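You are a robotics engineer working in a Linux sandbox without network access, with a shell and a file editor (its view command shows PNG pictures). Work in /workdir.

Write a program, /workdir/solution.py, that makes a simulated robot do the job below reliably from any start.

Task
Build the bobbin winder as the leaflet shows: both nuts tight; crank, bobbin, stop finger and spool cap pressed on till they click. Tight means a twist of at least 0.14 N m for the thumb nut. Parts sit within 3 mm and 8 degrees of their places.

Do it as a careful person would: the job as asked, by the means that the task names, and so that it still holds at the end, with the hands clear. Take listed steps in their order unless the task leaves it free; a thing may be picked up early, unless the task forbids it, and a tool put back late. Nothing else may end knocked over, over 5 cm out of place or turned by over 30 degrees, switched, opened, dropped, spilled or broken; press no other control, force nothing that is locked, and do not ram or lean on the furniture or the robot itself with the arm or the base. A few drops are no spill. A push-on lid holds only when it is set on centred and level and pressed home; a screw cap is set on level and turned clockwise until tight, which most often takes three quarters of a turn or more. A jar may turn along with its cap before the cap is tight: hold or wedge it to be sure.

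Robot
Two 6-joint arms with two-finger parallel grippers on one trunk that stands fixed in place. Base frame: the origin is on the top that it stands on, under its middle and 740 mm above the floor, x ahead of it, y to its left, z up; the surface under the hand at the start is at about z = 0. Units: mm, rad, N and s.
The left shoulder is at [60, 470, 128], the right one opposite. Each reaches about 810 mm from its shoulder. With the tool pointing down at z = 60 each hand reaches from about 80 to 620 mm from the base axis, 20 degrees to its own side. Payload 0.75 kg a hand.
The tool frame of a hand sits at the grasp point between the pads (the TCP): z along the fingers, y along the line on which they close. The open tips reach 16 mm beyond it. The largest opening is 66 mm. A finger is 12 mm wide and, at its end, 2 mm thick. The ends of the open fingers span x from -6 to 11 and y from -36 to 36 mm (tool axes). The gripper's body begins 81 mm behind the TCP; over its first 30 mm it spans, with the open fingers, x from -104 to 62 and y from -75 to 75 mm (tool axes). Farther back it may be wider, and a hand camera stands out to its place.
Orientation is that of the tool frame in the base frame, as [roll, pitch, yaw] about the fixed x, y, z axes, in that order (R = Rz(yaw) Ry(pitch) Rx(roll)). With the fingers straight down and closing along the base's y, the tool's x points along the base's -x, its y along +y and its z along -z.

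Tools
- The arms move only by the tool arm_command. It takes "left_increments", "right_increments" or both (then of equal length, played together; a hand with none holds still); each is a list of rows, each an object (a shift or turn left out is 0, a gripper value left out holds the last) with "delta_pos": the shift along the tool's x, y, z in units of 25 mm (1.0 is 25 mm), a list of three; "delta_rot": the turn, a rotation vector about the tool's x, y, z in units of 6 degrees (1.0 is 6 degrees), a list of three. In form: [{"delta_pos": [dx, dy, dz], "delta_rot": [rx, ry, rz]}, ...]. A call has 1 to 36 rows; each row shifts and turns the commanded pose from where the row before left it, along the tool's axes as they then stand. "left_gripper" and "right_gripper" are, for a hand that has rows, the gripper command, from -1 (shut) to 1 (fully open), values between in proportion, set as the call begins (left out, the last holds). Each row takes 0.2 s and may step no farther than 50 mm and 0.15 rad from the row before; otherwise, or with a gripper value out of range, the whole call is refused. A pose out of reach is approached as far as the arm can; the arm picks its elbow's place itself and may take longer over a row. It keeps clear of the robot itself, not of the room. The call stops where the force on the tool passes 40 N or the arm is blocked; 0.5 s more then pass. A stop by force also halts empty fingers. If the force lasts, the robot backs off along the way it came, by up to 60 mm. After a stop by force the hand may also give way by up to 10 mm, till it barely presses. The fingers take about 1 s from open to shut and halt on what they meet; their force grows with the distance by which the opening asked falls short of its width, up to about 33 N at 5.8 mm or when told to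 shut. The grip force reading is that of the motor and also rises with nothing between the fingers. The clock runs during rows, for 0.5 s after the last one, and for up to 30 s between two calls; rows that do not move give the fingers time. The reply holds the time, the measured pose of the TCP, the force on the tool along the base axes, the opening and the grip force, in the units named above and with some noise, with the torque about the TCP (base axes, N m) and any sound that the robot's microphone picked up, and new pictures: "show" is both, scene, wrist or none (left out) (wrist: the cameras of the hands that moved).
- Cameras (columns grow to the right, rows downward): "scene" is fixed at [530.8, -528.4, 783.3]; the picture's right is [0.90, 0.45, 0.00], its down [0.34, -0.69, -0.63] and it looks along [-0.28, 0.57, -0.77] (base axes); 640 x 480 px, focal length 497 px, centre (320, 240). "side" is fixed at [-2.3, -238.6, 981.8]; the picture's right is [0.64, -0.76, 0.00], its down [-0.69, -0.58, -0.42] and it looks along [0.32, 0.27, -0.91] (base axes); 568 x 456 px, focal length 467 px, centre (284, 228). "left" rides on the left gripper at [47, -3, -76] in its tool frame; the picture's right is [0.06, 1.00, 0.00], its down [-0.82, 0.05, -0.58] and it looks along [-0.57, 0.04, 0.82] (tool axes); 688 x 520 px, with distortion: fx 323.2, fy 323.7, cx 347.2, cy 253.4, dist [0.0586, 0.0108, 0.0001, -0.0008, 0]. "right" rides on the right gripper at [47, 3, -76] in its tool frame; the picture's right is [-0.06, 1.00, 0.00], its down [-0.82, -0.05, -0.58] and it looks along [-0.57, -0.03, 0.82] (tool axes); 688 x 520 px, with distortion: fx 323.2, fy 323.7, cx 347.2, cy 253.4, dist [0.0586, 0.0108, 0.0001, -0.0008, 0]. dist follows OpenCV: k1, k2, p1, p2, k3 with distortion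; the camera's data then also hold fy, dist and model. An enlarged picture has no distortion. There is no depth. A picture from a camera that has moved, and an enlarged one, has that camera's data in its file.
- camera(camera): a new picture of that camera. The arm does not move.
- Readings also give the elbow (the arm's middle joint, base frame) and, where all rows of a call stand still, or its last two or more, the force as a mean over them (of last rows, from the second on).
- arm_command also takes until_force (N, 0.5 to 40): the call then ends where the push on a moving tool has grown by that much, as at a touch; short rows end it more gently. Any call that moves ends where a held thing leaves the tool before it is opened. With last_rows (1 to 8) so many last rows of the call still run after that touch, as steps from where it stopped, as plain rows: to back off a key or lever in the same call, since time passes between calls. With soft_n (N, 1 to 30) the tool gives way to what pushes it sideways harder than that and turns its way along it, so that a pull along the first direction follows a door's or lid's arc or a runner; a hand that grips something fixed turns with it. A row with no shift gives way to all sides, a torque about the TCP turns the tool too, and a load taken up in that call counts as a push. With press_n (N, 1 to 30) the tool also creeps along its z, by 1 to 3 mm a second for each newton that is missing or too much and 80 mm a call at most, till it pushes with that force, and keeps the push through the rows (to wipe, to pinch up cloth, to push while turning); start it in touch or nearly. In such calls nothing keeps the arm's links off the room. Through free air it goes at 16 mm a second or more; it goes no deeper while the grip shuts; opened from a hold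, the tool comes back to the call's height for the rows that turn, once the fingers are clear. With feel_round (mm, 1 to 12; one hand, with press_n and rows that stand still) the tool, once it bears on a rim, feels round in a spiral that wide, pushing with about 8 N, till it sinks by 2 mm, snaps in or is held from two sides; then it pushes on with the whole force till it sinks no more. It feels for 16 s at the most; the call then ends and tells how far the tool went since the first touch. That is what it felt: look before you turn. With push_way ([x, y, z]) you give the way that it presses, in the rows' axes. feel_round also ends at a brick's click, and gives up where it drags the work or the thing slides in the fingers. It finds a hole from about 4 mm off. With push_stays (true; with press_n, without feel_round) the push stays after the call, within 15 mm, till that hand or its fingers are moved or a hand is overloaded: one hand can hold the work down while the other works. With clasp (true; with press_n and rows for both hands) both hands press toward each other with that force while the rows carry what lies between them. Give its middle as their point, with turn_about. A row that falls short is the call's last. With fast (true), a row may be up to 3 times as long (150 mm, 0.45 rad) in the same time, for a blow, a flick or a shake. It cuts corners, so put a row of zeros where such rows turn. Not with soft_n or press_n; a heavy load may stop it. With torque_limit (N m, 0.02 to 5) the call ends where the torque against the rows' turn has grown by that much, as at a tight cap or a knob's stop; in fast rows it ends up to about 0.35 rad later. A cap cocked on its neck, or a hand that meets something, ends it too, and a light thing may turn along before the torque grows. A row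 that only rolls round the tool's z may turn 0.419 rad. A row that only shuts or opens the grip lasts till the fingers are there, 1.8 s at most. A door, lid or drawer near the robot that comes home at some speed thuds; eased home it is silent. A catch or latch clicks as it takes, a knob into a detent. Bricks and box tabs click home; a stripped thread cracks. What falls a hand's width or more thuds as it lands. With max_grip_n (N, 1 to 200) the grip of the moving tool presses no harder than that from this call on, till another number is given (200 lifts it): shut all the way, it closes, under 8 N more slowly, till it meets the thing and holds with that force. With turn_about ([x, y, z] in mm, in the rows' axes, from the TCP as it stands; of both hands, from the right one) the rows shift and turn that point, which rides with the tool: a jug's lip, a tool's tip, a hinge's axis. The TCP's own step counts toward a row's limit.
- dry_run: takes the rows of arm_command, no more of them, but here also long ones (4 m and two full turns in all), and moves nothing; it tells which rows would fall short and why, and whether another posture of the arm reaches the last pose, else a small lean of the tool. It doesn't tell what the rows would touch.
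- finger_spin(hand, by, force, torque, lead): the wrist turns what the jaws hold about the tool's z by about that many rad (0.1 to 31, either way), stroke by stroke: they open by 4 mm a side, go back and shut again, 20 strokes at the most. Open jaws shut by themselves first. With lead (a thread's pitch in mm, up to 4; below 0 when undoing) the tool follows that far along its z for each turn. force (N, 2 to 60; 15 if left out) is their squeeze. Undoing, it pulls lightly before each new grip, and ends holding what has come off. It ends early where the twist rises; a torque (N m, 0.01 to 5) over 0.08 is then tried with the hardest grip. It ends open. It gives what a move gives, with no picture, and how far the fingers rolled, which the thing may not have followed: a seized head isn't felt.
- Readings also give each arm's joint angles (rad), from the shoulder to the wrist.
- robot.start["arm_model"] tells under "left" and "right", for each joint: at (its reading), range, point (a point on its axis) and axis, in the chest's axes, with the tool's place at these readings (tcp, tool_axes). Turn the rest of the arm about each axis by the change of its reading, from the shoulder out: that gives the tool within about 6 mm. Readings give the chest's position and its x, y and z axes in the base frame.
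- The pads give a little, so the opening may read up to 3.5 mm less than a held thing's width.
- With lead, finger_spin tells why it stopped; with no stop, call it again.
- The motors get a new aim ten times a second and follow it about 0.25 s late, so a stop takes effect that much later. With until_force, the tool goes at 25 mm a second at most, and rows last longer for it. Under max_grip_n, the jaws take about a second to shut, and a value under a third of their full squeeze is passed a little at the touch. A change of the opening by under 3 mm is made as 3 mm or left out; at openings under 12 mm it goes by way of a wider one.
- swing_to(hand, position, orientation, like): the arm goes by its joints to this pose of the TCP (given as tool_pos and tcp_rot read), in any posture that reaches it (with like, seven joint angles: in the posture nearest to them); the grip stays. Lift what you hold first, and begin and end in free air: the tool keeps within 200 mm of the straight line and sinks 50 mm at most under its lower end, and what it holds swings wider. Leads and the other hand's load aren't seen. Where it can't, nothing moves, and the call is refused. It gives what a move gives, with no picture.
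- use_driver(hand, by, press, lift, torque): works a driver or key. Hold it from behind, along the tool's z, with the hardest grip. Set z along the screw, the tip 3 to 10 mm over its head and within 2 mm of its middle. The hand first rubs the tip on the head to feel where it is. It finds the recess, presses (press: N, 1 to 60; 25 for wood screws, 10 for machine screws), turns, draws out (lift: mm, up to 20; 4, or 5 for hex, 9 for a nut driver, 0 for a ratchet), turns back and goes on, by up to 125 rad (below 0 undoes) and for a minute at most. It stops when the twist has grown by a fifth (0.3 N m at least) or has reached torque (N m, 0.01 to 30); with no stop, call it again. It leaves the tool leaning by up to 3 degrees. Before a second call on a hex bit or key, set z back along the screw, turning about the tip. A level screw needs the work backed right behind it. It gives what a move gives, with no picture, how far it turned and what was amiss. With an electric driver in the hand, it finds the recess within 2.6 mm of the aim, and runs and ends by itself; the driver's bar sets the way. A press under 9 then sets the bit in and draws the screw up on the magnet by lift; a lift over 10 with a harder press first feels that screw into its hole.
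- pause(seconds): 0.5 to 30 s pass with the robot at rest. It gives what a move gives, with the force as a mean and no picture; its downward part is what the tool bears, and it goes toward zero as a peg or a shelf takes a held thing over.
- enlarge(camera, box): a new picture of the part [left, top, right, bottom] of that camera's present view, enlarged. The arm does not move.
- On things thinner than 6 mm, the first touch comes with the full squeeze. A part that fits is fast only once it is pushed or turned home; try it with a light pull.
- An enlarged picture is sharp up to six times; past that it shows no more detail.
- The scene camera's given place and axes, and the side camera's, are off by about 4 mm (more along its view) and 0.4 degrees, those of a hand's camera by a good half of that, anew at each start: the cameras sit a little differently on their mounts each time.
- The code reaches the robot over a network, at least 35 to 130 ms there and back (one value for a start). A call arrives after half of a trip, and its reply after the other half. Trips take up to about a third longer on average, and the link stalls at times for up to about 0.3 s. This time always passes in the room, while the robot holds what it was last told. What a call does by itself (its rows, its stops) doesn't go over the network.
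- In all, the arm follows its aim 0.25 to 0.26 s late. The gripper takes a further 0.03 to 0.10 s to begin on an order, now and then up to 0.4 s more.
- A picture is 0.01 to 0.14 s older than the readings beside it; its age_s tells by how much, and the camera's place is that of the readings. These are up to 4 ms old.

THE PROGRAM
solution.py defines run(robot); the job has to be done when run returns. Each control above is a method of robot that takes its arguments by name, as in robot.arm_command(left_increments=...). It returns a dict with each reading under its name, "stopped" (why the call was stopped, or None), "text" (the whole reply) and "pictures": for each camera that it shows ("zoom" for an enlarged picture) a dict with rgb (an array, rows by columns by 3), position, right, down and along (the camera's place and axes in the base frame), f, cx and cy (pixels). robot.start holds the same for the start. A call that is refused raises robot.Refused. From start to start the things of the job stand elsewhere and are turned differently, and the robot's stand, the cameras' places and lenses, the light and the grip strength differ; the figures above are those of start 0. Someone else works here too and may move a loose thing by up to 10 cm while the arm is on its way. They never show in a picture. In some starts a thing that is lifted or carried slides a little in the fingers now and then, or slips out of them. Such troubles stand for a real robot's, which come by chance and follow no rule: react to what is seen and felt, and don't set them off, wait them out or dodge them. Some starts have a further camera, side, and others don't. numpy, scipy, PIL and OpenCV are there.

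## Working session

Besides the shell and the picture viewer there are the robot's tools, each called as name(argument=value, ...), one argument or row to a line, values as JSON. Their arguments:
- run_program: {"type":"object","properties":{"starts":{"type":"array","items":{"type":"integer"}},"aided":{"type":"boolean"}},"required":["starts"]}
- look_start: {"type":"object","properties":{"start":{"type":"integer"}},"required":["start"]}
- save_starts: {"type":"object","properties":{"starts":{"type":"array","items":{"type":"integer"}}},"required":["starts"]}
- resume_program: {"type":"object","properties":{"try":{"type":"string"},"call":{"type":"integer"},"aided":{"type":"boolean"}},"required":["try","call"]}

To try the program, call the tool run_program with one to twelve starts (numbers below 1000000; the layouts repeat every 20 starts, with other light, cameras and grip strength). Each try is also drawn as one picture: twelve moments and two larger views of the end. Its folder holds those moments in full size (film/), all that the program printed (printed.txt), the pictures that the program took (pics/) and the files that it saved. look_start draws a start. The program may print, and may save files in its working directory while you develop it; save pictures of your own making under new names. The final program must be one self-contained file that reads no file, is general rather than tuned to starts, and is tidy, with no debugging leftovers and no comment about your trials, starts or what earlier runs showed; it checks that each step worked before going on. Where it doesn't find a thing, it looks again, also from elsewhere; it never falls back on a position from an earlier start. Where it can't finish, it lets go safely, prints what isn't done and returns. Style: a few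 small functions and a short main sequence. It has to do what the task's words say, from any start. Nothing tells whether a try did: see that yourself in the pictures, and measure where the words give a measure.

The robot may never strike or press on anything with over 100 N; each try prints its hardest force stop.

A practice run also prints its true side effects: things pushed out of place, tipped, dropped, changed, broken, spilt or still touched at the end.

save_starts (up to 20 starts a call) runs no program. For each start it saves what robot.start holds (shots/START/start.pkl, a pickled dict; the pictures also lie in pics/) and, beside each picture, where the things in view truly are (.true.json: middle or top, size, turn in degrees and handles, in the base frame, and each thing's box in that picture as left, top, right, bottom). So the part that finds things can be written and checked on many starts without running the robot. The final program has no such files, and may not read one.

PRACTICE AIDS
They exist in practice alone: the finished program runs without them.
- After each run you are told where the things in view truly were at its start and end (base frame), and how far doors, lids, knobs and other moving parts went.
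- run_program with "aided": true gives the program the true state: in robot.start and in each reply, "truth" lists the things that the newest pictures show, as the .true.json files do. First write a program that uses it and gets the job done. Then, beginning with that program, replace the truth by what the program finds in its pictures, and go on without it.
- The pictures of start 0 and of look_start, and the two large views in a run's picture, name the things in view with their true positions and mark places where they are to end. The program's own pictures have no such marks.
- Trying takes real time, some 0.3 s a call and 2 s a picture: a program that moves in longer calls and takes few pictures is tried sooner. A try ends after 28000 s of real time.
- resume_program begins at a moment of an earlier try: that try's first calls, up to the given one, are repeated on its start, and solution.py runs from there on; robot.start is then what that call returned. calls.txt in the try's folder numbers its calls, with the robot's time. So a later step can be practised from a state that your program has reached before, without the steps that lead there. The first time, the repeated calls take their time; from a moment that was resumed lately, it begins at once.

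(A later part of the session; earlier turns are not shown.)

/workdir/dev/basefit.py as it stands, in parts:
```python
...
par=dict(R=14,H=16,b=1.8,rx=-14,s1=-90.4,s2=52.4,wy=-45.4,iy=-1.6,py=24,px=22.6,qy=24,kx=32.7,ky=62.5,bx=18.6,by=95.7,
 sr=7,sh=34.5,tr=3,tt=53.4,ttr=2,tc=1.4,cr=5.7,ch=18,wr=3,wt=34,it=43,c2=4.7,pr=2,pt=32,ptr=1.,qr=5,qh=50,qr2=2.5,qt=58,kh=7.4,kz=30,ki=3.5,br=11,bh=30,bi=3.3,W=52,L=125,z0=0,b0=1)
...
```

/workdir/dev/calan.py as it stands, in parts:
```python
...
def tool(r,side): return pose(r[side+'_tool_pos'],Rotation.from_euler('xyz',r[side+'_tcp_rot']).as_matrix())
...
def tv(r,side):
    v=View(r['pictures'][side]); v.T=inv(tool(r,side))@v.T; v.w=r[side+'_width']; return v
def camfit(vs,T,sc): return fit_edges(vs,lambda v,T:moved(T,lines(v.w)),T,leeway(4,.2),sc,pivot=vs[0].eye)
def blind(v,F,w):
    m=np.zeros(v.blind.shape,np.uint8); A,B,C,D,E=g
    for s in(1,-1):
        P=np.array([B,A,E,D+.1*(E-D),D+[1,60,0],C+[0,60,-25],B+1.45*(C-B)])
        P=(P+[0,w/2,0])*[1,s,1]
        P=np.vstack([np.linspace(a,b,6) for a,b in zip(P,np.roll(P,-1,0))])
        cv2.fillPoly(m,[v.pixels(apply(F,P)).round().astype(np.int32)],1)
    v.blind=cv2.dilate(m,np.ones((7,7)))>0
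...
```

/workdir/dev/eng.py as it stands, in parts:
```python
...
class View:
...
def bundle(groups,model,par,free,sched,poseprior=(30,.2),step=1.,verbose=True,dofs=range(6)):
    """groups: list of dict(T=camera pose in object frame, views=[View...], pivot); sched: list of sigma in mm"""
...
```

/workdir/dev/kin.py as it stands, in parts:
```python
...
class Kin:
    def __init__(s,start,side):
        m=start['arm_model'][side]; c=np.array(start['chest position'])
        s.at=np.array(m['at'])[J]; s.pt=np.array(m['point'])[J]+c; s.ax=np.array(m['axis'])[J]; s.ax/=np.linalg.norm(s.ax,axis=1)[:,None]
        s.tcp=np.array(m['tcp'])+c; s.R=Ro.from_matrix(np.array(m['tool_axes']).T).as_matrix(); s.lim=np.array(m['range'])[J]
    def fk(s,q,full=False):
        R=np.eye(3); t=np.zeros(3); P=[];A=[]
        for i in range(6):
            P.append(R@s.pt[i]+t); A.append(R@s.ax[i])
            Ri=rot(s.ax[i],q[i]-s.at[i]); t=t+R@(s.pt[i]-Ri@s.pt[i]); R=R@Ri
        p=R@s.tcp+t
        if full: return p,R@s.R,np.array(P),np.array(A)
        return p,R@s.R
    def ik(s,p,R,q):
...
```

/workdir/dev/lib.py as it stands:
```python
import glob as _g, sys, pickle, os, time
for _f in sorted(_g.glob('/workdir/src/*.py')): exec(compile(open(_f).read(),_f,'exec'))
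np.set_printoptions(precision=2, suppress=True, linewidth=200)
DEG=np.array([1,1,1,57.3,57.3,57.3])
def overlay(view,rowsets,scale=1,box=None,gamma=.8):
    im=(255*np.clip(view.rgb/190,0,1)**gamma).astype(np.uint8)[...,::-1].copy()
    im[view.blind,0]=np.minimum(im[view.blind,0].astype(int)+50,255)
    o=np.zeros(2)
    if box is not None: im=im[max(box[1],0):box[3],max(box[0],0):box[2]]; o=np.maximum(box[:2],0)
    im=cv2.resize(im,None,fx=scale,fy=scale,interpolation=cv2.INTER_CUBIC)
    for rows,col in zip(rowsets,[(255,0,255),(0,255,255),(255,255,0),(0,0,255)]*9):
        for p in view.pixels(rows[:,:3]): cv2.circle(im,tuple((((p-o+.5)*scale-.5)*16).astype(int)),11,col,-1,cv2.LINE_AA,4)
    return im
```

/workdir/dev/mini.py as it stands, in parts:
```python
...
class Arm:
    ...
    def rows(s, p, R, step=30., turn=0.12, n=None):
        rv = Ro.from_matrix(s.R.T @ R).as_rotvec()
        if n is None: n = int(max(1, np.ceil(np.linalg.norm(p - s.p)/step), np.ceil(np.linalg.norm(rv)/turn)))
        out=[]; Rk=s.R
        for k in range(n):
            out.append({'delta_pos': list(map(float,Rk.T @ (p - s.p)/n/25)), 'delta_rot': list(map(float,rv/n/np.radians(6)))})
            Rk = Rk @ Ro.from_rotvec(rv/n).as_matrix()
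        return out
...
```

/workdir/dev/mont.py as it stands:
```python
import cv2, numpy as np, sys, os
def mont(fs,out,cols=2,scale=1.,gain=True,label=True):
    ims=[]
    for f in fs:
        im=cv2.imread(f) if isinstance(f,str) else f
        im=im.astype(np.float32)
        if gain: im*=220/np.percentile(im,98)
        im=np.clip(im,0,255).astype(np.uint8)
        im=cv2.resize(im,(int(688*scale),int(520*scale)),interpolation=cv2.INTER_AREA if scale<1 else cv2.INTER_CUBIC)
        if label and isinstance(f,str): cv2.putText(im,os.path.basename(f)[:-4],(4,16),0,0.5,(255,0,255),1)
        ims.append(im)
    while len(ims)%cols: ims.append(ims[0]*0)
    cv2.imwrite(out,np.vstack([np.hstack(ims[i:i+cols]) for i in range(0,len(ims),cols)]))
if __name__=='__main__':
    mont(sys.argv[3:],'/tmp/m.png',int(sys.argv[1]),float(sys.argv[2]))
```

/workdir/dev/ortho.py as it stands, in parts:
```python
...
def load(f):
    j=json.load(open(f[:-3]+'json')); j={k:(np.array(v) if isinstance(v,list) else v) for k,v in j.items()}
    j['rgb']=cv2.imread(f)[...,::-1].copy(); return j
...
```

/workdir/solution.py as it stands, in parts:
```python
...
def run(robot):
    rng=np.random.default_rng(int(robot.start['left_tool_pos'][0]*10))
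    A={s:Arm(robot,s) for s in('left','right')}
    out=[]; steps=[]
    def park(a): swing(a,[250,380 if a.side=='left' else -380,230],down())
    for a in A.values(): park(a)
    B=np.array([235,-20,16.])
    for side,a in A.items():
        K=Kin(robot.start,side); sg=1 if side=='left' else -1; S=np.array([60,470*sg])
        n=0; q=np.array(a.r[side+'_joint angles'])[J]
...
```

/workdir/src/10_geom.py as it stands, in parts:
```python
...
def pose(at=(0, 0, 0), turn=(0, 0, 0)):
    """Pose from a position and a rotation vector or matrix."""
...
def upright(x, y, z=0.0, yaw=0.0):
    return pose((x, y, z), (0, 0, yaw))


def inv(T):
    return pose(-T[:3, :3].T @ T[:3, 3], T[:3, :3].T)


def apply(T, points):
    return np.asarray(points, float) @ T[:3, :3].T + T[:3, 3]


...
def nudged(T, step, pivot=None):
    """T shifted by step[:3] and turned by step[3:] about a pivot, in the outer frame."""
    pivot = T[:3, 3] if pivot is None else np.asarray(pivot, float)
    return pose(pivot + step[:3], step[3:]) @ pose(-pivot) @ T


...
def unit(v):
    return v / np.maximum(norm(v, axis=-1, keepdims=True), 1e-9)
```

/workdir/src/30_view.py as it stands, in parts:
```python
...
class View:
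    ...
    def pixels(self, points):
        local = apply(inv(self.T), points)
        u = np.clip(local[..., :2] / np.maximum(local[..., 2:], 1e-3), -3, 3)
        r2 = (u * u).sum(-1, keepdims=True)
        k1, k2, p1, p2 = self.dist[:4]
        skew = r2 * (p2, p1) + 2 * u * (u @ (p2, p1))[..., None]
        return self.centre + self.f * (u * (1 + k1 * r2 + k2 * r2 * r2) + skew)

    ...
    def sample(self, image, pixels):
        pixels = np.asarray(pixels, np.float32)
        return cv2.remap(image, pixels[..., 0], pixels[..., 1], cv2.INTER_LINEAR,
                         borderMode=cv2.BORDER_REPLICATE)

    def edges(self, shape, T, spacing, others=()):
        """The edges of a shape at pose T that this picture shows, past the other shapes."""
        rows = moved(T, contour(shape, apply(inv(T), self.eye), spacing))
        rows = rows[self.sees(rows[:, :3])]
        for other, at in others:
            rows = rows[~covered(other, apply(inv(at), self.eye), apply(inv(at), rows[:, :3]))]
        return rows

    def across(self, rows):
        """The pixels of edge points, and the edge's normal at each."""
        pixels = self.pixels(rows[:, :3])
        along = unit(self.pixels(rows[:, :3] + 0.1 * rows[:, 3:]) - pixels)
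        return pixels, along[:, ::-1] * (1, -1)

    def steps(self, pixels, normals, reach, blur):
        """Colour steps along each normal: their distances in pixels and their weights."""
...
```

View /tmp/010_start10.png

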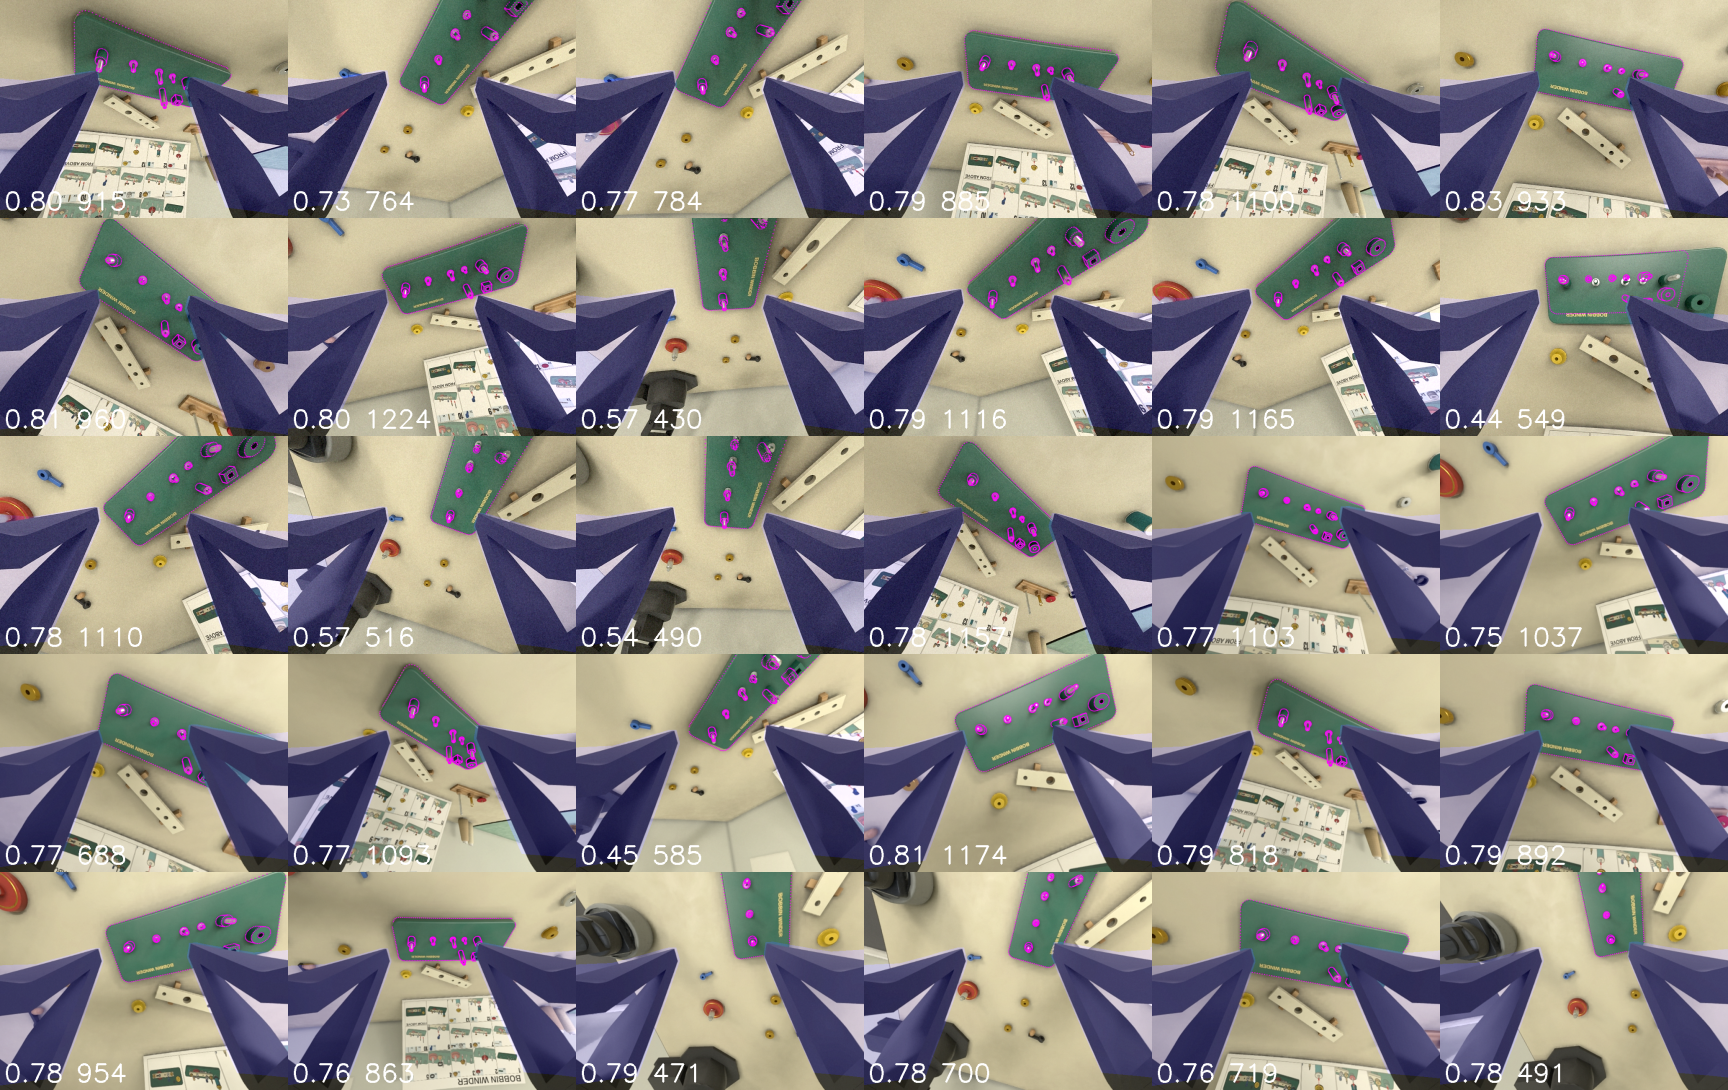

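```bash
cd /workdir && cat > dev/calan2.py <<'E'
from lib import *
from kin import Kin,J,rot
def chain(K,q,X=None):
    p,R,P,A=K.fk(q,True); return pose(p,R),P,A
def torques(K,q):
    T,P,A=chain(K,q)
    # masses kg: upper arm, forearm, wrist/gripper
    pts=[(0.8,0.6*P[2]+0.4*P[1],1),(0.7,0.5*(P[2]+P[4]),2),(0.3,P[4],3),(0.7,P[4]+0.45*(T[:3,3]-P[4]),5)]
    t=np.zeros(6)
    for m,c,last in pts:
        for j in range(last+1): t[j]+=np.cross(c-P[j],[0,0,-9.81*m])@A[j]/1000
    return t
def solve(run,opts,verbose=True):
    res=pickle.load(open(f'/tmp/{run}.pkl','rb')); st=pickle.load(open(f'runs/{run}/cal.pkl','rb'))['start']
    K={s:Kin(st,s) for s in('left','right')}
    res=[x for x in res if x['fit'][1]>.69 and np.sqrt(np.diag(x['fit'][3]))[:3].max()<1.5]
    for x in res:
        x['B']=inv(x['cam'])@x['fit'][0]  # base in the camera
        x['M']=inv(x['tool'])@x['cam']; x['tq']=torques(K[x['side']],x['q']); x['lag']=x['q']-x['qc']
        x['fkerr']=gap(chain(K[x['side']],x['q'])[0],x['tool'])
        x['L']=np.linalg.cholesky(np.linalg.inv(x['fit'][3]*1+np.diag([.1]*3+[.0005]*3)**2)).T
    blocks=dict(off=(6,.05),mt=(3,4.),mr=(3,.02),sag=(6,.02),back=(6,.01),gain=(6,.02),root=(3,4.),rootr=(2,.01),lagk=(6,.3),sgn=(6,.01),len=(3,3.))
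    idx={};n=3;sig=[100,100,.1]
    for s in K:
        for k in opts: idx[s,k]=slice(n,n+blocks[k][0]); n+=blocks[k][0]; sig+=[blocks[k][1]]*blocks[k][0]
    sig=np.array(sig); B0=np.median([x['fit'][0][:3,3] for x in res],axis=0)
    def G(p,s,k): return p[idx[s,k]] if (s,k) in idx else np.zeros(blocks[k][0])
    def cam(p,x):
        s=x['side']; q=x['q']+G(p,s,'off')+G(p,s,'sag')*x['tq']+G(p,s,'back')*np.sign(x['qc']-x['q0'])+G(p,s,'gain')*(x['q']-K[s].at)+G(p,s,'lagk')*x['lag']+G(p,s,'sgn')*np.tanh(x['tq']/.1)
        T,P,A=chain(K[s],q); T=T@inv(chain(K[s],x['q'])[0])@x['tool']; l=G(p,s,'len')
        T[:3,3]+=l[0]*unit(P[2]-P[1])+l[1]*unit(P[4]-P[2])
        return nudged(T,np.r_[G(p,s,'root'),G(p,s,'rootr'),0],P[0])@nudged(x['M'],np.r_[G(p,s,'mt'),G(p,s,'mr')])
    def errs(p):
        B=upright(B0[0]+p[0],B0[1]+p[1],0,p[2]); return np.array([gap(cam(p,x),B@inv(x['B'])) for x in res])
    def f(p): return np.r_[np.concatenate([x['L']@e for x,e in zip(res,errs(p))]),p/sig]
    p=np.zeros(n)
    for it in range(4):
        r=f(p); Jm=np.stack([(f(p+e*1e-3)-r)/1e-3 for e in np.diag(sig)],1); w=1/np.sqrt(1+(r/4)**2) if it>1 else np.ones(len(r))
        p=p-sig*np.linalg.lstsq(Jm*w[:,None],r*w,rcond=None)[0]
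    E=errs(p); tip=np.array([e[:3]+np.cross(e[3:],x['tool'][:3,3]-x['cam'][:3,3]) for e,x in zip(E,res)])
    print(run,opts,len(res),'rms',np.sqrt((E**2).mean(0))*DEG,'tip',np.sqrt((tip**2).mean(0)),'B',B0[:2]+p[:2],round(p[2]*57.3,2))
    if verbose:
        for (s,k),i in idx.items(): print('  ',s,k,p[i]*(1000 if blocks[k][1]<.1 else 1))
    return res,E,p
if __name__=='__main__':
    for run in['010_start0','010_start5','010_start10']:
        for o in(['off','mt','mr'],['off','mt','mr','sag'],['off','mt','mr','sag','back'],['off','mt','mr','sag','gain']): solve(run,o,0)
        res,E,p=solve(run,['off','mt','mr','sag','back','gain','root','rootr','lagk','sgn','len'])
        print(np.abs([x['fkerr'] for x in res]).max(0)*DEG, np.median([np.sqrt(np.diag(x['fit'][3])) for x in res],0)*DEG)
E
time python3 dev/calan2.py
```

```text
010_start0 ['off', 'mt', 'mr'] 60 rms [0.98 0.91 1.24 0.25 0.26 0.08] tip [0.73 0.75 1.03] B [221.87 -18.39] 0.59
010_start0 ['off', 'mt', 'mr', 'sag'] 60 rms [0.85 0.9  1.11 0.23 0.26 0.09] tip [0.57 0.73 0.91] B [223.48 -18.47] 0.46
010_start0 ['off', 'mt', 'mr', 'sag', 'back'] 60 rms [0.85 0.9  1.1  0.23 0.26 0.09] tip [0.58 0.73 0.89] B [223.47 -18.52] 0.45
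010_start0 ['off', 'mt', 'mr', 'sag', 'gain'] 60 rms [0.82 0.86 0.98 0.23 0.26 0.08] tip [0.54 0.66 0.77] B [224.03 -17.91] 0.48
010_start0 ['off', 'mt', 'mr', 'sag', 'back', 'gain', 'root', 'rootr', 'lagk', 'sgn', 'len'] 60 rms [0.69 0.8  0.88 0.22 0.19 0.07] tip [0.49 0.6  0.67] B [224.24 -19.42] 0.25
   left off [ 11.09   3.7  -16.91 -42.26  -0.96   9.79]
   left mt [-0.52  0.69  4.86]
   left mr [2.22 1.64 5.65]
   left sag [  0.     1.64   3.71 -20.25  11.05   0.05]
   left back [-0.4   0.85 -0.24 -0.31 -0.02 -0.25]
   left gain [ -7.84 -24.33  -9.12 -14.67  -2.23   0.18]
   left root [0.63 4.88 2.01]
   left rootr [ 2.83 -5.  ]
   left lagk [-0.1   0.05 -0.04 -0.07 -0.04 -0.05]
   left sgn [-0.    0.15 -0.67 -1.06 -1.27  0.12]
   left len [ 5.72  2.02 -0.  ]
   right off [ 21.83 -17.8   17.24 -48.27 -25.51  -4.14]
   right mt [-1.95 -0.08  3.4 ]
   right mr [  2.71   0.56 -15.23]
   right sag [ 0.    4.47 -6.69  5.48 14.69  0.02]
   right back [ 0.43  0.24 -0.08  0.21  0.56 -0.55]
   right gain [ -6.91 -36.07  -2.94  -5.5   -1.22   0.52]
   right root [-0.65 -4.89  2.6 ]
   right rootr [-5.31 -3.76]
   right lagk [ 0.06  0.04  0.05 -0.1   0.03 -0.05]
   right sgn [-0.   -0.71  0.68 -1.28 -1.62  0.05]
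   right len [4.76 1.41 0.  ]
[0.62 0.63 0.99 0.16 0.15 0.17] [0.24 0.18 0.17 0.05 0.06 0.02]
010_start5 ['off', 'mt', 'mr'] 61 rms [1.24 0.98 1.23 0.23 0.27 0.11] tip [0.96 0.81 1.02] B [271.12 -67.44] 0.43
010_start5 ['off', 'mt', 'mr', 'sag'] 61 rms [1.16 0.92 1.17 0.22 0.27 0.11] tip [0.88 0.78 0.95] B [270.65 -66.11] 0.47
010_start5 ['off', 'mt', 'mr', 'sag', 'back'] 61 rms [1.15 0.92 1.16 0.21 0.26 0.11] tip [0.87 0.77 0.94] B [270.57 -66.  ] 0.45
010_start5 ['off', 'mt', 'mr', 'sag', 'gain'] 61 rms [1.19 0.83 1.2  0.22 0.29 0.11] tip [0.88 0.66 0.97] B [270.22 -66.2 ] 0.43
010_start5 ['off', 'mt', 'mr', 'sag', 'back', 'gain', 'root', 'rootr', 'lagk', 'sgn', 'len'] 61 rms [0.86 0.62 0.93 0.18 0.22 0.09] tip [0.62 0.45 0.73] B [270.43 -68.26] 0.29
   left off [ -9.03   2.58  11.13  17.82  31.45 -14.58]
   left mt [ 0.72 -1.03 -2.03]
   left mr [-1.61  0.22  0.57]
   left sag [-0.    0.58 -2.89  6.51 11.35  0.06]
   left back [ 0.49  0.77 -0.11  0.49 -0.03 -0.04]
   left gain [-7.53 -7.77 -2.49  0.71  0.4   0.03]
   left root [ 1.48  7.14 -1.15]
   left rootr [-1.59 -5.58]
   left lagk [0.09 0.06 0.02 0.08 0.   0.11]
   left sgn [ 0.    0.1   0.44 -1.12 -2.83  0.14]
   left len [ 4.43  2.6  -0.  ]
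   right off [-15.03   4.59  -3.11  57.74  -1.63 -25.93]
   right mt [1.5  0.04 0.92]
   right mr [1.26 3.93 0.27]
   right sag [-0.    0.41 -0.14  1.58 -8.14 -0.12]
   right back [ 0.3  -1.15 -0.29  0.15 -0.24 -0.43]
   right gain [ -5.87 -12.85  -6.49   9.2   -5.52  -0.42]
   right root [-1.47 -7.16 -0.31]
   right rootr [ 3.21 -5.11]
   right lagk [ 0.09 -0.08 -0.04  0.07 -0.01 -0.08]
   right sgn [-0.    0.18 -0.12  1.18  0.56 -0.29]
   right len [3.03 2.88 0.  ]
[0.73 0.55 1.04 0.2  0.17 0.17] [0.27 0.2  0.22 0.05 0.07 0.03]
010_start10 ['off', 'mt', 'mr'] 46 rms [1.19 1.2  1.22 0.18 0.38 0.11] tip [0.85 1.06 1.05] B [272.29  30.72] 0.11
010_start10 ['off', 'mt', 'mr', 'sag'] 46 rms [1.36 1.25 1.04 0.18 0.43 0.11] tip [1.01 1.11 0.85] B [271.16  29.53] 0.14
010_start10 ['off', 'mt', 'mr', 'sag', 'back'] 46 rms [1.35 1.24 1.01 0.17 0.42 0.11] tip [1.01 1.1  0.83] B [271.32  29.42] 0.14
010_start10 ['off', 'mt', 'mr', 'sag', 'gain'] 46 rms [1.36 1.12 1.02 0.18 0.41 0.1 ] tip [1.01 0.96 0.82] B [270.99  29.71] 0.13
010_start10 ['off', 'mt', 'mr', 'sag', 'back', 'gain', 'root', 'rootr', 'lagk', 'sgn', 'len'] 46 rms [1.13 0.78 0.83 0.18 0.3  0.1 ] tip [0.83 0.56 0.66] B [272.57  31.13] 0.24
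   left off [ -5.13  -7.18   6.16   2.43   2.73 -18.4 ]
   left mt [-2.26  2.11  0.01]
   left mr [ 0.86  5.36 13.26]
   left sag [ 0.    2.41 -3.14 -9.9  22.53  0.07]
   left back [-0.47  1.89  0.69 -0.18  0.48 -0.39]
   left gain [ -4.23 -20.09  -2.5   -1.79   0.12  -0.31]
   left root [-0.79  5.    0.91]
   left rootr [ 5.26 -2.  ]
   left lagk [-0.06  0.1   0.1   0.02  0.13  0.05]
   left sgn [ 0.   -0.29  0.25  0.41 -1.76  0.19]
   left len [ 2.31  1.37 -0.  ]
   right off [ -2.48 -14.02   1.07  21.72  -4.48  61.9 ]
   right mt [-1.15  1.51  1.5 ]
   right mr [ 0.31 -0.38 16.5 ]
   right sag [  0.     1.89  -3.34 -26.57  -1.04   0.04]
   right back [-0.01 -0.7  -0.77 -0.32 -0.45 -0.23]
   right gain [  0.51 -15.73  -0.73 -21.69   2.    -0.83]
   right root [ 0.78 -5.01  1.03]
   right rootr [3.25 6.47]
   right lagk [ 0.   -0.04 -0.09 -0.03 -0.04 -0.11]
   right sgn [ 0.   -0.56  0.04 -0.96  0.04  0.11]
   right len [5.42 0.34 0.  ]
[0.73 0.54 0.76 0.18 0.09 0.13] [0.26 0.22 0.18 0.05 0.07 0.03]
real	1m37.770s
user	1m42.797s
sys	0m0.408s
```

```bash
cd /workdir && cat > dev/calan3.py <<'E'
from calan import *
def collect(run):
    D=pickle.load(open(f'runs/{run}/cal.pkl','rb')); res=pickle.load(open(f'/tmp/{run}.pkl','rb')); out=[]
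    for x in res:
        if x['fit'][1]<.69: continue
        s=[s for s in D['out'] if s['side']==x['side'] and np.allclose(s['qc'],x['qc'])][0]; r=s['r']; side=x['side']
        v=tv(r,side); blind(v,x['F'],v.w); v.T=tool(r,side)@v.T
        T=x['fit'][0]; rows=v.edges(BASE,T,1); px,n=v.across(rows); off,st=v.steps(px,n,3,1)
        m=st*np.exp(-.5*(off/1.)**2); k=m.argmax(1); i=np.arange(len(k))
        v.rgb=None; v.blind=None
        out.append(dict(x,v=v,P=apply(inv(T),rows[:,:3]),tg=rows[:,3:]@T[:3,:3],n=n,obs=(px*n).sum(1)+off[i,k],wt=m[i,k]/(m.sum(1)+.1),off=off[i,k]))
    return out
if __name__=='__main__':
  ALL={}
  for run in ['010_start0','010_start5','010_start10']:
    out=ALL[run]=collect(run)
    for side in('left','right'):
        H=np.zeros((5,5)); b=np.zeros(5); rr=[]
        for x in out:
            if x['side']!=side: continue
            v=x['v']; T=x['fit'][0]
            def f(p):
                u=copy.copy(v); u.f=v.f+p[6]+[0,p[10]]; u.centre=v.centre+p[7:9]; u.dist=v.dist+[p[9]/100,0,0,0,0]
                return ((u.pixels(apply(nudged(T,p[:6]),x['P']))*x['n']).sum(1)-x['obs'])*np.sqrt(x['wt'])
            r=f(np.zeros(11)); Jm=np.stack([(f(e*1e-4)-r)/1e-4 for e in np.eye(11)],1)
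            Q=np.linalg.qr(Jm[:,:6])[0]; A=Jm[:,6:]-Q@(Q.T@Jm[:,6:]); H+=A.T@A; b-=A.T@r; rr.append(r.std())
        print(run,side,'df cx cy k1*100 dfy',np.linalg.solve(H,b),np.sqrt(np.diag(np.linalg.inv(H)))*.4,np.mean(rr))
  pickle.dump({k:[{a:b for a,b in x.items() if a!='v'}|dict(f=x['v'].f,c=x['v'].centre,d=x['v'].dist) for x in o] for k,o in ALL.items()},open('/tmp/edges.pkl','wb'))
  X=[x for o in ALL.values() for x in o]; P=np.vstack([x['P'] for x in X]); O=np.concatenate([x['off'] for x in X]); W=np.concatenate([x['wt'] for x in X])
  for z in np.unique(P[:,2].round(1)):
      k=(P[:,2].round(1)==z)
      if k.sum()>800: print(z,k.sum(),round(W[k].mean(),2),round((O*W)[k].sum()/W[k].sum(),2),round(np.sqrt((O*O*W)[k].sum()/W[k].sum()),2))
  D=pickle.load(open(f'runs/010_start0/cal.pkl','rb')); r=D['out'][3]['r']; np.set_printoptions(precision=6); print({k:v for k,v in r['pictures']['left'].items() if k!='rgb'},r['left_tcp_rot'],r['left_tool_pos'],r['left_joint angles'],D['start']['arm_model']['left'])
E
time python3 dev/calan3.py
```

```text
010_start0 left df cx cy k1*100 dfy [-4.44 -0.69 -1.54 -0.4   0.05] [0.16 0.06 0.19 0.04 0.07] 0.5485565048294055
010_start0 right df cx cy k1*100 dfy [-2.25  0.39 -1.71 -0.41  0.08] [0.16 0.06 0.19 0.04 0.08] 0.4860011668512285
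010_start5 left df cx cy k1*100 dfy [-3.31  0.02  0.91 -0.89 -1.07] [0.21 0.08 0.19 0.05 0.07] 0.5444510308650927
010_start5 right df cx cy k1*100 dfy [-3.21  0.92  0.62 -0.54 -1.16] [0.14 0.09 0.17 0.05 0.07] 0.5612547382166636
010_start10 left df cx cy k1*100 dfy [-3.53  0.33 -1.8   0.05 -0.84] [0.16 0.07 0.23 0.05 0.09] 0.5233816762539079
010_start10 right df cx cy k1*100 dfy [-3.12  0.86  0.08 -0.38 -1.48] [0.21 0.09 0.21 0.05 0.08] 0.5380672848439725
1.0 10165 0.81 0.3 0.55
13.8 25773 0.88 0.1 0.3
16.0 24008 0.81 0.23 0.58
16.5 2178 0.77 0.01 0.6
17.5 1951 0.77 -0.01 0.55
18.0 15817 0.85 0.02 0.48
18.5 1485 0.75 0.05 0.77
19.5 954 0.73 0.05 0.74
19.6 1003 0.73 0.01 0.71
20.6 1289 0.73 0.03 0.73
21.6 811 0.79 0.08 0.73
22.7 1008 0.71 0.01 0.69
23.7 1006 0.71 0.01 0.68
25.8 1008 0.7 -0.02 0.67
29.6 10852 0.82 0.06 0.5
30.0 11957 0.82 -0.03 0.46
30.5 2213 0.73 0.31 0.96
32.0 1326 0.79 -0.11 0.7
32.5 2639 0.73 0.51 1.0
34.0 2610 0.78 -0.15 0.68
34.5 11651 0.61 0.26 0.82
41.5 2783 0.72 0.57 1.1
43.0 2697 0.83 -0.17 0.64
50.0 5573 0.81 0.19 0.67
51.5 4137 0.74 0.03 0.85
53.0 3655 0.75 -0.33 0.87
57.0 2064 0.73 0.2 0.88
58.0 1695 0.76 -0.29 0.8
{'position': array([250.5, 357.4, 252.5]), 'right': array([ 0.9887,  0.1415, -0.0512]), 'down': array([ 0.1075, -0.4264,  0.8981]), 'along': array([ 0.1051, -0.8934, -0.4368]), 'f': 323.2, 'cx': 347.2, 'cy': 253.4, 'fy': 323.7, 'dist': array([ 0.0586,  0.0108,  0.0001, -0.0008,  0.    ]), 'model': 'radial', 'age_s': 0.116} [-3.115, 0.508, 1.674] [259.2, 279.5, 209.2] [0.449, -0.466, 0.0, 2.168, 0.471, 1.22, -1.143] {'at': [0.89466, 0.23981, 0.0, 1.30446, 0.00122, 1.61059, 0.89291], 'range': [[-3.05433, 3.05433], [-1.81514, 1.22173], [0.0, 0.0], [0.03491, 3.10669], [-3.05433, 3.05433], [-1.8326, 2.19911], [-3.05433, 3.05433]], 'point':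 [[60.0, 470.0, -48.0], [60.0, 470.0, 0.0], [60.0, 470.0, 0.0], [140.8, 369.3, 277.3], [265.9, 213.3, 282.6], [328.4, 135.4, 285.3], [327.5, 136.4, 180.5]], 'axis': [[0.0, 0.0, -1.0], [0.78, 0.6257, 0.0], [0.0, 0.0, 0.0], [0.78, 0.6257, 0.0], [-0.6255, 0.7798, -0.0265], [0.7801, 0.6257, -0.0013], [0.0093, -0.0096, 0.9999]], 'slides': [False, False, False, False, False, False, False], 'tcp': [326.7, 137.3, 85.5], 'tool_axes': [[-1.0, 0.001, 0.0085], [0.0011, 1.0, 0.0096], [-0.0085, 0.0096, -0.9999]]}
real	0m8.681s
user	0m8.245s
sys	0m0.595s
```

```bash
cd /workdir && cat > dev/calan4.py <<'E'
from eng import *
import eng
from basefit import model,par
par.update(pickle.load(open('/tmp/basepar.pkl','rb')))
for k in('H','sh','tt','ch','wt','it','pt','qh','qt','kz','bh'): par[k]+=1.37
import calan
G=[]
for run in ['010_start0','010_start5','010_start10']:
    D=pickle.load(open(f'runs/{run}/cal.pkl','rb')); res=pickle.load(open(f'/tmp/{run}.pkl','rb'))
    for x in res[::2]:
        if x['fit'][1]<.69: continue
        s=[s for s in D['out'] if s['side']==x['side'] and np.allclose(s['qc'],x['qc'])][0]; r=s['r']; side=x['side']
        u=calan.tv(r,side); calan.blind(u,x['F'],u.w)
        v=View(r['pictures'][side]); v.mask=u.blind
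        G.append(dict(T=inv(x['fit'][0])@x['cam'],views=[v]))
free=[k for k in par if k not in('L','b0','H')]
for it in range(2):
    bundle(G,model,par,free,[(.7,1),(.5,1),(.5,1)],step=1.5)
    print({k:round(float(v),2) for k,v in par.items()})
pickle.dump(par,open('/tmp/basepar2.pkl','wb'))
E
time python3 dev/calan4.py
```

```text
0.7 0.81; 0.5 0.78; 0.5 0.78; 
{'R': 14.13, 'H': 16.0, 'b': 2.07, 'rx': -14.06, 's1': -90.46, 's2': 52.14, 'wy': -45.29, 'iy': -1.64, 'py': 23.88, 'px': 22.23, 'qy': 23.79, 'kx': 32.06, 'ky': 62.16, 'bx': 17.92, 'by': 95.37, 'sr': 6.88, 'sh': 33.85, 'tr': 2.95, 'tt': 52.37, 'ttr': 2.26, 'tc': 0.73, 'cr': 5.6, 'ch': 17.47, 'wr': 2.47, 'wt': 33.08, 'it': 42.2, 'c2': 4.61, 'pr': 1.61, 'pt': 31.33, 'ptr': 1.12, 'qr': 4.89, 'qh': 49.48, 'qr2': 2.37, 'qt': 57.68, 'kh': 7.34, 'kz': 29.62, 'ki': 3.28, 'br': 10.88, 'bh': 29.23, 'bi': 3.23, 'W': 51.77, 'L': 125.0, 'z0': 0.3, 'b0': 1.0}
0.7 0.81; 0.5 0.78; 0.5 0.78; 
{'R': 14.14, 'H': 16.0, 'b': 2.07, 'rx': -14.06, 's1': -90.46, 's2': 52.14, 'wy': -45.29, 'iy': -1.64, 'py': 23.88, 'px': 22.23, 'qy': 23.79, 'kx': 32.06, 'ky': 62.16, 'bx': 17.92, 'by': 95.37, 'sr': 6.88, 'sh': 33.85, 'tr': 2.95, 'tt': 52.37, 'ttr': 2.26, 'tc': 0.74, 'cr': 5.6, 'ch': 17.47, 'wr': 2.48, 'wt': 33.08, 'it': 42.21, 'c2': 4.61, 'pr': 1.61, 'pt': 31.34, 'ptr': 1.11, 'qr': 4.89, 'qh': 49.48, 'qr2': 2.37, 'qt': 57.69, 'kh': 7.34, 'kz': 29.62, 'ki': 3.28, 'br': 10.88, 'bh': 29.23, 'bi': 3.23, 'W': 51.77, 'L': 125.0, 'z0': 0.29, 'b0': 1.0}
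real	1m5.579s
user	1m40.122s
sys	0m1.836s
```

```bash
cd /workdir && cat > dev/calan5.py <<'E'
from calan import *
import calan, lib
Ds={run:(pickle.load(open(f'runs/{run}/cal.pkl','rb')),pickle.load(open(f'/tmp/{run}.pkl','rb'))) for run in ['010_start0','010_start5','010_start10']}
# mean edge profile across the slab's top outline
import itertools
for run,(D,res) in Ds.items():
  for side in('left','right'):
    pr=[]
    for x in [x for x in res if x['side']==side and x['fit'][1]>.69][:12]:
        s=[s for s in D['out'] if s['side']==x['side'] and np.allclose(s['qc'],x['qc'])][0]; r=s['r']
        v=tv(r,side); blind(v,x['F'],v.w); v.T=tool(r,side)@v.T; T=x['fit'][0]
        rows=v.edges(BASE[:1],T,1); rows=rows[apply(inv(T),rows[:,:3])[:,2]>10]; px,n=v.across(rows)
        off,st=v.steps(px,n,2,1); o=off[np.arange(len(off)),st.argmax(1)]
        d=np.arange(-4,4.1,.5); pr.append(v.sample(v.rgb,px[:,None]+(o[:,None]+d)[...,None]*n[:,None])[...,0])
    p=np.median(np.vstack(pr),0); print(run,side,p.round(0))
E
python3 dev/calan5.py
```

```text
010_start0 left [116. 115. 114. 114. 112. 108. 102.  90.  78.  65.  53.  46.  42.  41.  40.  40.  39.]
010_start0 right [108. 106. 104. 102. 100.  99.  97.  88.  71.  53.  42.  39.  39.  39.  39.  39.  39.]
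010_start5 left [114. 113. 112. 111. 109. 106. 100.  89.  76.  62.  50.  43.  40.  38.  38.  37.  37.]
010_start5 right [120. 119. 119. 118. 116. 113. 108.  98.  82.  66.  52.  43.  39.  38.  37.  37.  37.]
010_start10 left [105. 104. 102. 101. 100.  99.  96.  88.  71.  52.  42.  39.  39.  39.  39.  38.  38.]
010_start10 right [112. 111. 110. 109. 107. 105.  99.  90.  76.  62.  51.  45.  43.  42.  42.  42.  42.]
```

```bash
cd /workdir && cat > dev/calan6.py <<'E'
from calan2 import *
E=pickle.load(open('/tmp/edges.pkl','rb'))
def go(run,opts,gl):
    res=E[run]; st=pickle.load(open(f'runs/{run}/cal.pkl','rb'))['start']; K={s:Kin(st,s) for s in('left','right')}
    for x in res:
        x['M']=inv(x['tool'])@x['cam']; x['tq']=torques(K[x['side']],x['q']); x['corr']=inv(chain(K[x['side']],x['q'])[0])@x['tool']
        v=View.__new__(View); v.f,v.centre,v.dist=x['f'],x['c'],x['d']; x['v']=v
        P=x['P']; x['slab']=((np.abs(P[:,0])>45)|(np.abs(P[:,1])>115)); x['out']=np.c_[x['tg'][:,1],-x['tg'][:,0],0*P[:,0]]*x['slab'][:,None]
        x['w']=np.sqrt(x['wt'])*np.where(P[:,2]>30.2,.5,1)/1.5
    blocks=dict(off=(6,.05),mt=(3,4.),mr=(3,.02),sag=(6,.02),back=(6,.01),gain=(6,.02),root=(3,4.),rootr=(2,.01),lens=(3,3.),sgn=(6,.01),len=(3,3.))
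    idx={};n=9;sig=[100,100,.1]+gl
    for s in K:
        for k in opts: idx[s,k]=slice(n,n+blocks[k][0]); n+=blocks[k][0]; sig+=[blocks[k][1]]*blocks[k][0]
    sig=np.array(sig); B0=np.median([x['fit'][0][:3,3] for x in res],axis=0)
    def G(p,s,k): return p[idx[s,k]] if (s,k) in idx else np.zeros(blocks[k][0])
    def cam(p,x):
        s=x['side']; q=x['q']+G(p,s,'off')+G(p,s,'sag')*x['tq']+G(p,s,'back')*np.sign(x['qc']-x['q0'])+G(p,s,'gain')*(x['q']-K[s].at)+G(p,s,'sgn')*np.tanh(x['tq']/.1)
        T,P,A=chain(K[s],q); T=T@x['corr']; l=G(p,s,'len')
        T[:3,3]+=l[0]*unit(P[2]-P[1])+l[1]*unit(P[4]-P[2])
        return nudged(T,np.r_[G(p,s,'root'),G(p,s,'rootr'),0],P[0])@nudged(x['M'],np.r_[G(p,s,'mt'),G(p,s,'mr')])
    def one(p,x,C):
        v=x['v']; v.T=C; l=G(p,x['side'],'lens'); v.f=x['f']+l[0]; v.centre=x['c']+l[1:]
        P=x['P']; P=P*[1+p[3],1+p[3],1]+np.outer(~x['slab']*(P[:,2]-16),[0,0,p[4]])+x['out']*p[5]+np.outer(x['slab']*(P[:,2]<5),[0,0,p[6]])+np.outer(~x['slab'],[0,0,p[7]])+np.outer(x['slab']*(P[:,2]>5),[0,0,p[8]])
        return ((v.pixels(apply(upright(B0[0]+p[0],B0[1]+p[1],0,p[2]),P))*x['n']).sum(1)-x['obs'])*x['w']
    p=np.zeros(n); noise=np.array([.1]*3+[.0007]*3)
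    for it in range(5):
        H=np.eye(n); b=-p/sig; ds=[]
        for x in res:
            C=cam(p,x); r=one(p,x,C)
            Jm=np.stack([(one(p+e*1e-3,x,cam(p+e*1e-3,x))-r)/1e-3 for e in np.diag(sig)],1)
            N=np.stack([(one(p,x,nudged(C,e*.01))-r)/.01 for e in np.diag(noise)],1)
            S=np.linalg.inv(N.T@N+np.eye(6)); JN=Jm.T@N
            H+=Jm.T@Jm-JN@S@JN.T; b-=Jm.T@r-JN@S@(N.T@r); ds.append(-np.linalg.lstsq(N,r,rcond=None)[0]*noise)
        p=p+sig*np.linalg.solve(H,b)
    ds=np.array(ds); tip=np.array([e[:3]+np.cross(e[3:],x['tool'][:3,3]-x['cam'][:3,3]) for e,x in zip(ds,res)])
    print(run,'rms',np.sqrt((ds**2).mean(0))*DEG,'tip',np.sqrt((tip**2).mean(0)),'B',B0[:2]+p[:2],round(p[2]*57.3,2),'scale%',p[3:5]*100,'out,foot,zall,ztop',p[5:9])
    for (s,k),i in idx.items():
        if k not in('off','mt','mr'): print('  ',s,k,p[i]*(1000 if blocks[k][1]<.1 else 1))
for run in E:
    go(run,['off','mt','mr','sag'],[.02,.02,1,1,1,1])
    go(run,['off','mt','mr','sag','lens','back','sgn'],[.02,.02,1,1,1,1])
E
time python3 dev/calan6.py
```

```text
010_start0 rms [1.19 0.72 0.98 0.18 0.28 0.1 ] tip [0.87 0.59 0.83] B [222.18 -18.71] 0.43 scale% [ 0.16 -1.81] out,foot,zall,ztop [-0.31 -0.85 -1.39 -1.46]
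   left sag [ 0.   -0.4   3.95 -9.36  5.39  0.21]
   right sag [ 0.   -0.27  1.69 -0.49  7.25  0.08]
010_start0 rms [1.21 0.69 0.95 0.18 0.28 0.1 ] tip [0.9  0.55 0.79] B [221.91 -18.74] 0.43 scale% [ 0.2  -1.72] out,foot,zall,ztop [-0.31 -0.75 -1.32 -1.34]
   left sag [ 0.   -0.28  4.57 -9.89  7.87  0.12]
   left lens [-1.51 -0.1   0.15]
   left back [-0.33 -0.34 -0.14 -0.32 -0.05  0.14]
   left sgn [ 0.    0.52 -0.93 -0.11 -0.66  0.29]
   right sag [ 0.   -0.26  1.61  3.89  9.33  0.07]
   right lens [0.47 0.27 0.35]
   right back [ 0.19 -0.14 -0.41  0.55 -0.3   0.61]
   right sgn [ 0.    0.56 -0.49 -0.34 -0.45  0.17]
010_start5 rms [1.43 1.27 2.25 0.28 0.28 0.13] tip [1.16 1.24 1.91] B [268.36 -67.  ] 0.45 scale% [-0.35 -2.25] out,foot,zall,ztop [-0.31  1.96  1.39  1.3 ]
   left sag [ 0.    0.58 -0.71 -0.64 -5.5  -0.03]
   right sag [ 0.    0.42  4.33 -2.81 -2.77  0.24]
010_start5 rms [1.44 1.23 2.24 0.29 0.27 0.14] tip [1.15 1.2  1.9 ] B [268.1  -66.74] 0.44 scale% [-0.37 -2.19] out,foot,zall,ztop [-0.31  1.94  1.34  1.27]
   left sag [ 0.    0.95 -0.18  2.48 14.35  0.04]
   left lens [0.15 0.18 0.94]
   left back [ 0.16 -0.69 -0.47  0.26 -0.02 -0.38]
   left sgn [ 0.   -0.5   0.39 -0.26 -3.9   0.11]
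   right sag [ 0.    0.29  3.   -9.16 -2.96  0.17]
   right lens [-0.    0.23  0.12]
   right back [ 0.3   0.01 -0.22  0.12 -0.26  0.84]
   right sgn [ 0.   -0.18 -0.53  0.86  0.04  0.44]
010_start10 rms [ 4.85  5.3  27.95  5.82  0.95  2.27] tip [ 4.71  4.2  21.03] B [264.99  25.2 ] 1.15 scale% [-1.09 -3.1 ] out,foot,zall,ztop [-0.4   0.45 -0.67 -0.27]
   left sag [ 0.   -0.08  9.08 22.97 25.38 -1.83]
   right sag [  0.     2.94  16.08  35.24 -12.9   -0.14]
010_start10 rms [ 5.1   5.27 27.29  5.75  1.03  2.18] tip [ 5.09  4.21 20.52] B [264.79  24.69] 1.13 scale% [-1.45 -3.12] out,foot,zall,ztop [-0.42  1.77  0.39  0.86]
   left sag [  0.    -0.93  -8.36  71.93 -48.88  -1.68]
   left lens [-3.58  0.54 -0.2 ]
   left back [-1.07 -1.05 -1.19 -1.59  3.02 -4.13]
   left sgn [  0.     0.64   0.55 -13.83  15.46  -4.19]
   right sag [ 0.    3.16 12.83 28.86 10.3  -0.05]
   right lens [1.11 0.52 3.16]
   right back [ 0.51 -0.22 -0.96  0.07 -0.96 -0.48]
   right sgn [ 0.   -1.93 -1.2   0.96 -3.76 -0.14]
real	1m20.015s
user	2m35.414s
sys	0m0.435s
```

```bash
cd /workdir
cat > dev/an3.py <<'E'
from calan2 import *
from calan import tool
for run in['010_start0','010_start5','010_start10']:
    D=pickle.load(open(f'runs/{run}/cal.pkl','rb'))
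    for side in('left','right'):
        K=Kin(D['start'],side); S=[s for s in D['out'] if s['side']==side]
        Q=np.array([K.ik(*(lambda T:(T[:3,3],T[:3,:3]))(tool(s['r'],side)),s['qc']) for s in S]); QC=np.array([s['qc'] for s in S]); dq=QC-np.array([s['q0'] for s in S])
        Qr=np.array([np.array(s['r'][side+'_joint angles'])[J] for s in S]); tq=np.array([torques(K,q) for q in Q])
        M=[inv(tool(s['r'],side))@View(s['r']['pictures'][side]).T for s in S]
        print(run,side,'joint read noise',(Qr-Q).std(0)*1000,'mount scatter',np.std([gap(m,M[0]) for m in M],0)*[1,1,1,1e3,1e3,1e3])
        for j in range(6):
            k=np.abs(dq[:,j])>.06; s=np.sign(dq[k,j]); t=tq[k,j]
            A=np.c_[s*0+1,s,t,s*np.abs(t)] if j in(1,2,4) else np.c_[s*0+1,s]
            y=(Q-QC)[k,j]*1000; c=np.linalg.lstsq(A,y,rcond=None)[0]; print('   J',j+1,k.sum(),c,'res',(y-A@c).std().round(2),'tq',t.min().round(2),t.max().round(2))
E
python3 dev/an3.py
```

```text
010_start0 left joint read noise [0.66 1.08 1.49 1.02 0.99 0.99] mount scatter [0.33 0.27 0.18 0.62 0.71 0.53]
   J 1 30 [ 1.24 -2.88] res 1.92 tq 0.0 0.0
   J 2 29 [-10.35 -26.67   4.33   0.87] res 3.3 tq 2.34 9.49
   J 3 29 [-152.35  146.48   39.46  -38.74] res 4.97 tq 3.54 4.14
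   J 4 29 [ 0.31 -3.35] res 2.66 tq -0.29 0.13
   J 5 27 [ 0.5  -4.31 -5.14  9.79] res 3.92 tq -0.12 0.23
   J 6 32 [ 0.42 -3.03] res 3.83 tq -0.0 0.0
010_start0 right joint read noise [0.68 0.7  1.09 0.91 1.18 0.98] mount scatter [0.2  0.29 0.19 0.68 0.67 0.6 ]
   J 1 28 [ 2.28 -3.71] res 1.15 tq 0.0 0.0
   J 2 30 [ 6.88 -7.58  2.28 -1.65] res 2.47 tq 1.91 9.24
   J 3 29 [-7.36 18.84  3.54 -6.66] res 3.86 tq 3.58 4.17
   J 4 30 [-2.26 -3.8 ] res 2.5 tq -0.29 0.21
   J 5 26 [-1.24 -5.69 17.26 29.25] res 3.03 tq -0.15 0.26
   J 6 32 [ 3.17 -4.43] res 2.54 tq -0.0 0.0
010_start5 left joint read noise [0.84 0.88 1.18 0.97 1.21 1.11] mount scatter [0.19 0.25 0.15 1.24 1.03 0.7 ]
   J 1 29 [-0.24 -3.06] res 1.89 tq 0.0 0.0
   J 2 31 [10.08 -3.29  1.57 -1.78] res 2.77 tq 1.96 9.34
   J 3 30 [101.02 -53.32 -23.77  11.57] res 4.2 tq 3.8 4.17
   J 4 27 [-1.83 -3.46] res 3.53 tq -0.29 0.14
   J 5 32 [-1.59 -3.81 14.55 -2.5 ] res 3.22 tq -0.06 0.27
   J 6 32 [ 1.1  -5.27] res 3.15 tq -0.0 0.0
010_start5 right joint read noise [0.73 1.1  1.47 1.   1.12 0.96] mount scatter [0.27 0.21 0.16 0.85 0.9  0.71]
   J 1 28 [ 1.95 -3.66] res 1.49 tq 0.0 0.0
   J 2 29 [  4.43 -11.81   2.25  -0.83] res 2.45 tq 2.58 8.43
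   J 3 32 [26.43 -4.82 -5.65 -0.79] res 3.32 tq 3.56 4.06
   J 4 27 [-2.62 -4.57] res 3.17 tq -0.3 0.16
   J 5 30 [  2.23  -2.01  10.28 -12.93] res 3.13 tq -0.16 0.22
   J 6 31 [ 2.9  -6.27] res 4.01 tq -0.0 0.0
010_start10 left joint read noise [0.68 0.83 1.59 1.08 1.3  1.15] mount scatter [0.3  0.23 0.18 0.69 0.87 0.69]
   J 1 29 [-0.2  -3.13] res 1.39 tq 0.0 0.0
   J 2 32 [ 4.84 -6.11  2.84 -1.87] res 3.68 tq 2.49 9.59
   J 3 31 [-38.44  42.18  10.29 -12.17] res 6.95 tq 3.76 4.08
   J 4 30 [-1.68 -3.24] res 2.82 tq -0.29 0.19
   J 5 31 [  1.79  -2.27   0.24 -13.68] res 4.37 tq -0.07 0.29
   J 6 31 [ 1.03 -3.41] res 2.64 tq -0.0 0.0
010_start10 right joint read noise [0.73 0.92 1.3  0.94 1.27 0.72] mount scatter [0.28 0.31 0.21 0.61 0.62 0.53]
   J 1 27 [ 0.28 -3.64] res 2.2 tq 0.0 0.0
   J 2 26 [11.38 -0.43  1.91 -2.45] res 2.7 tq 1.99 9.2
   J 3 29 [ 107.   -105.83  -26.82   24.98] res 3.25 tq 3.75 4.19
   J 4 27 [-0.56 -4.1 ] res 3.67 tq -0.29 0.19
   J 5 27 [ 3.15 -3.57 15.92  4.08] res 3.3 tq -0.16 0.25
   J 6 32 [ 1.41 -3.56] res 4.56 tq -0.0 0.0
```

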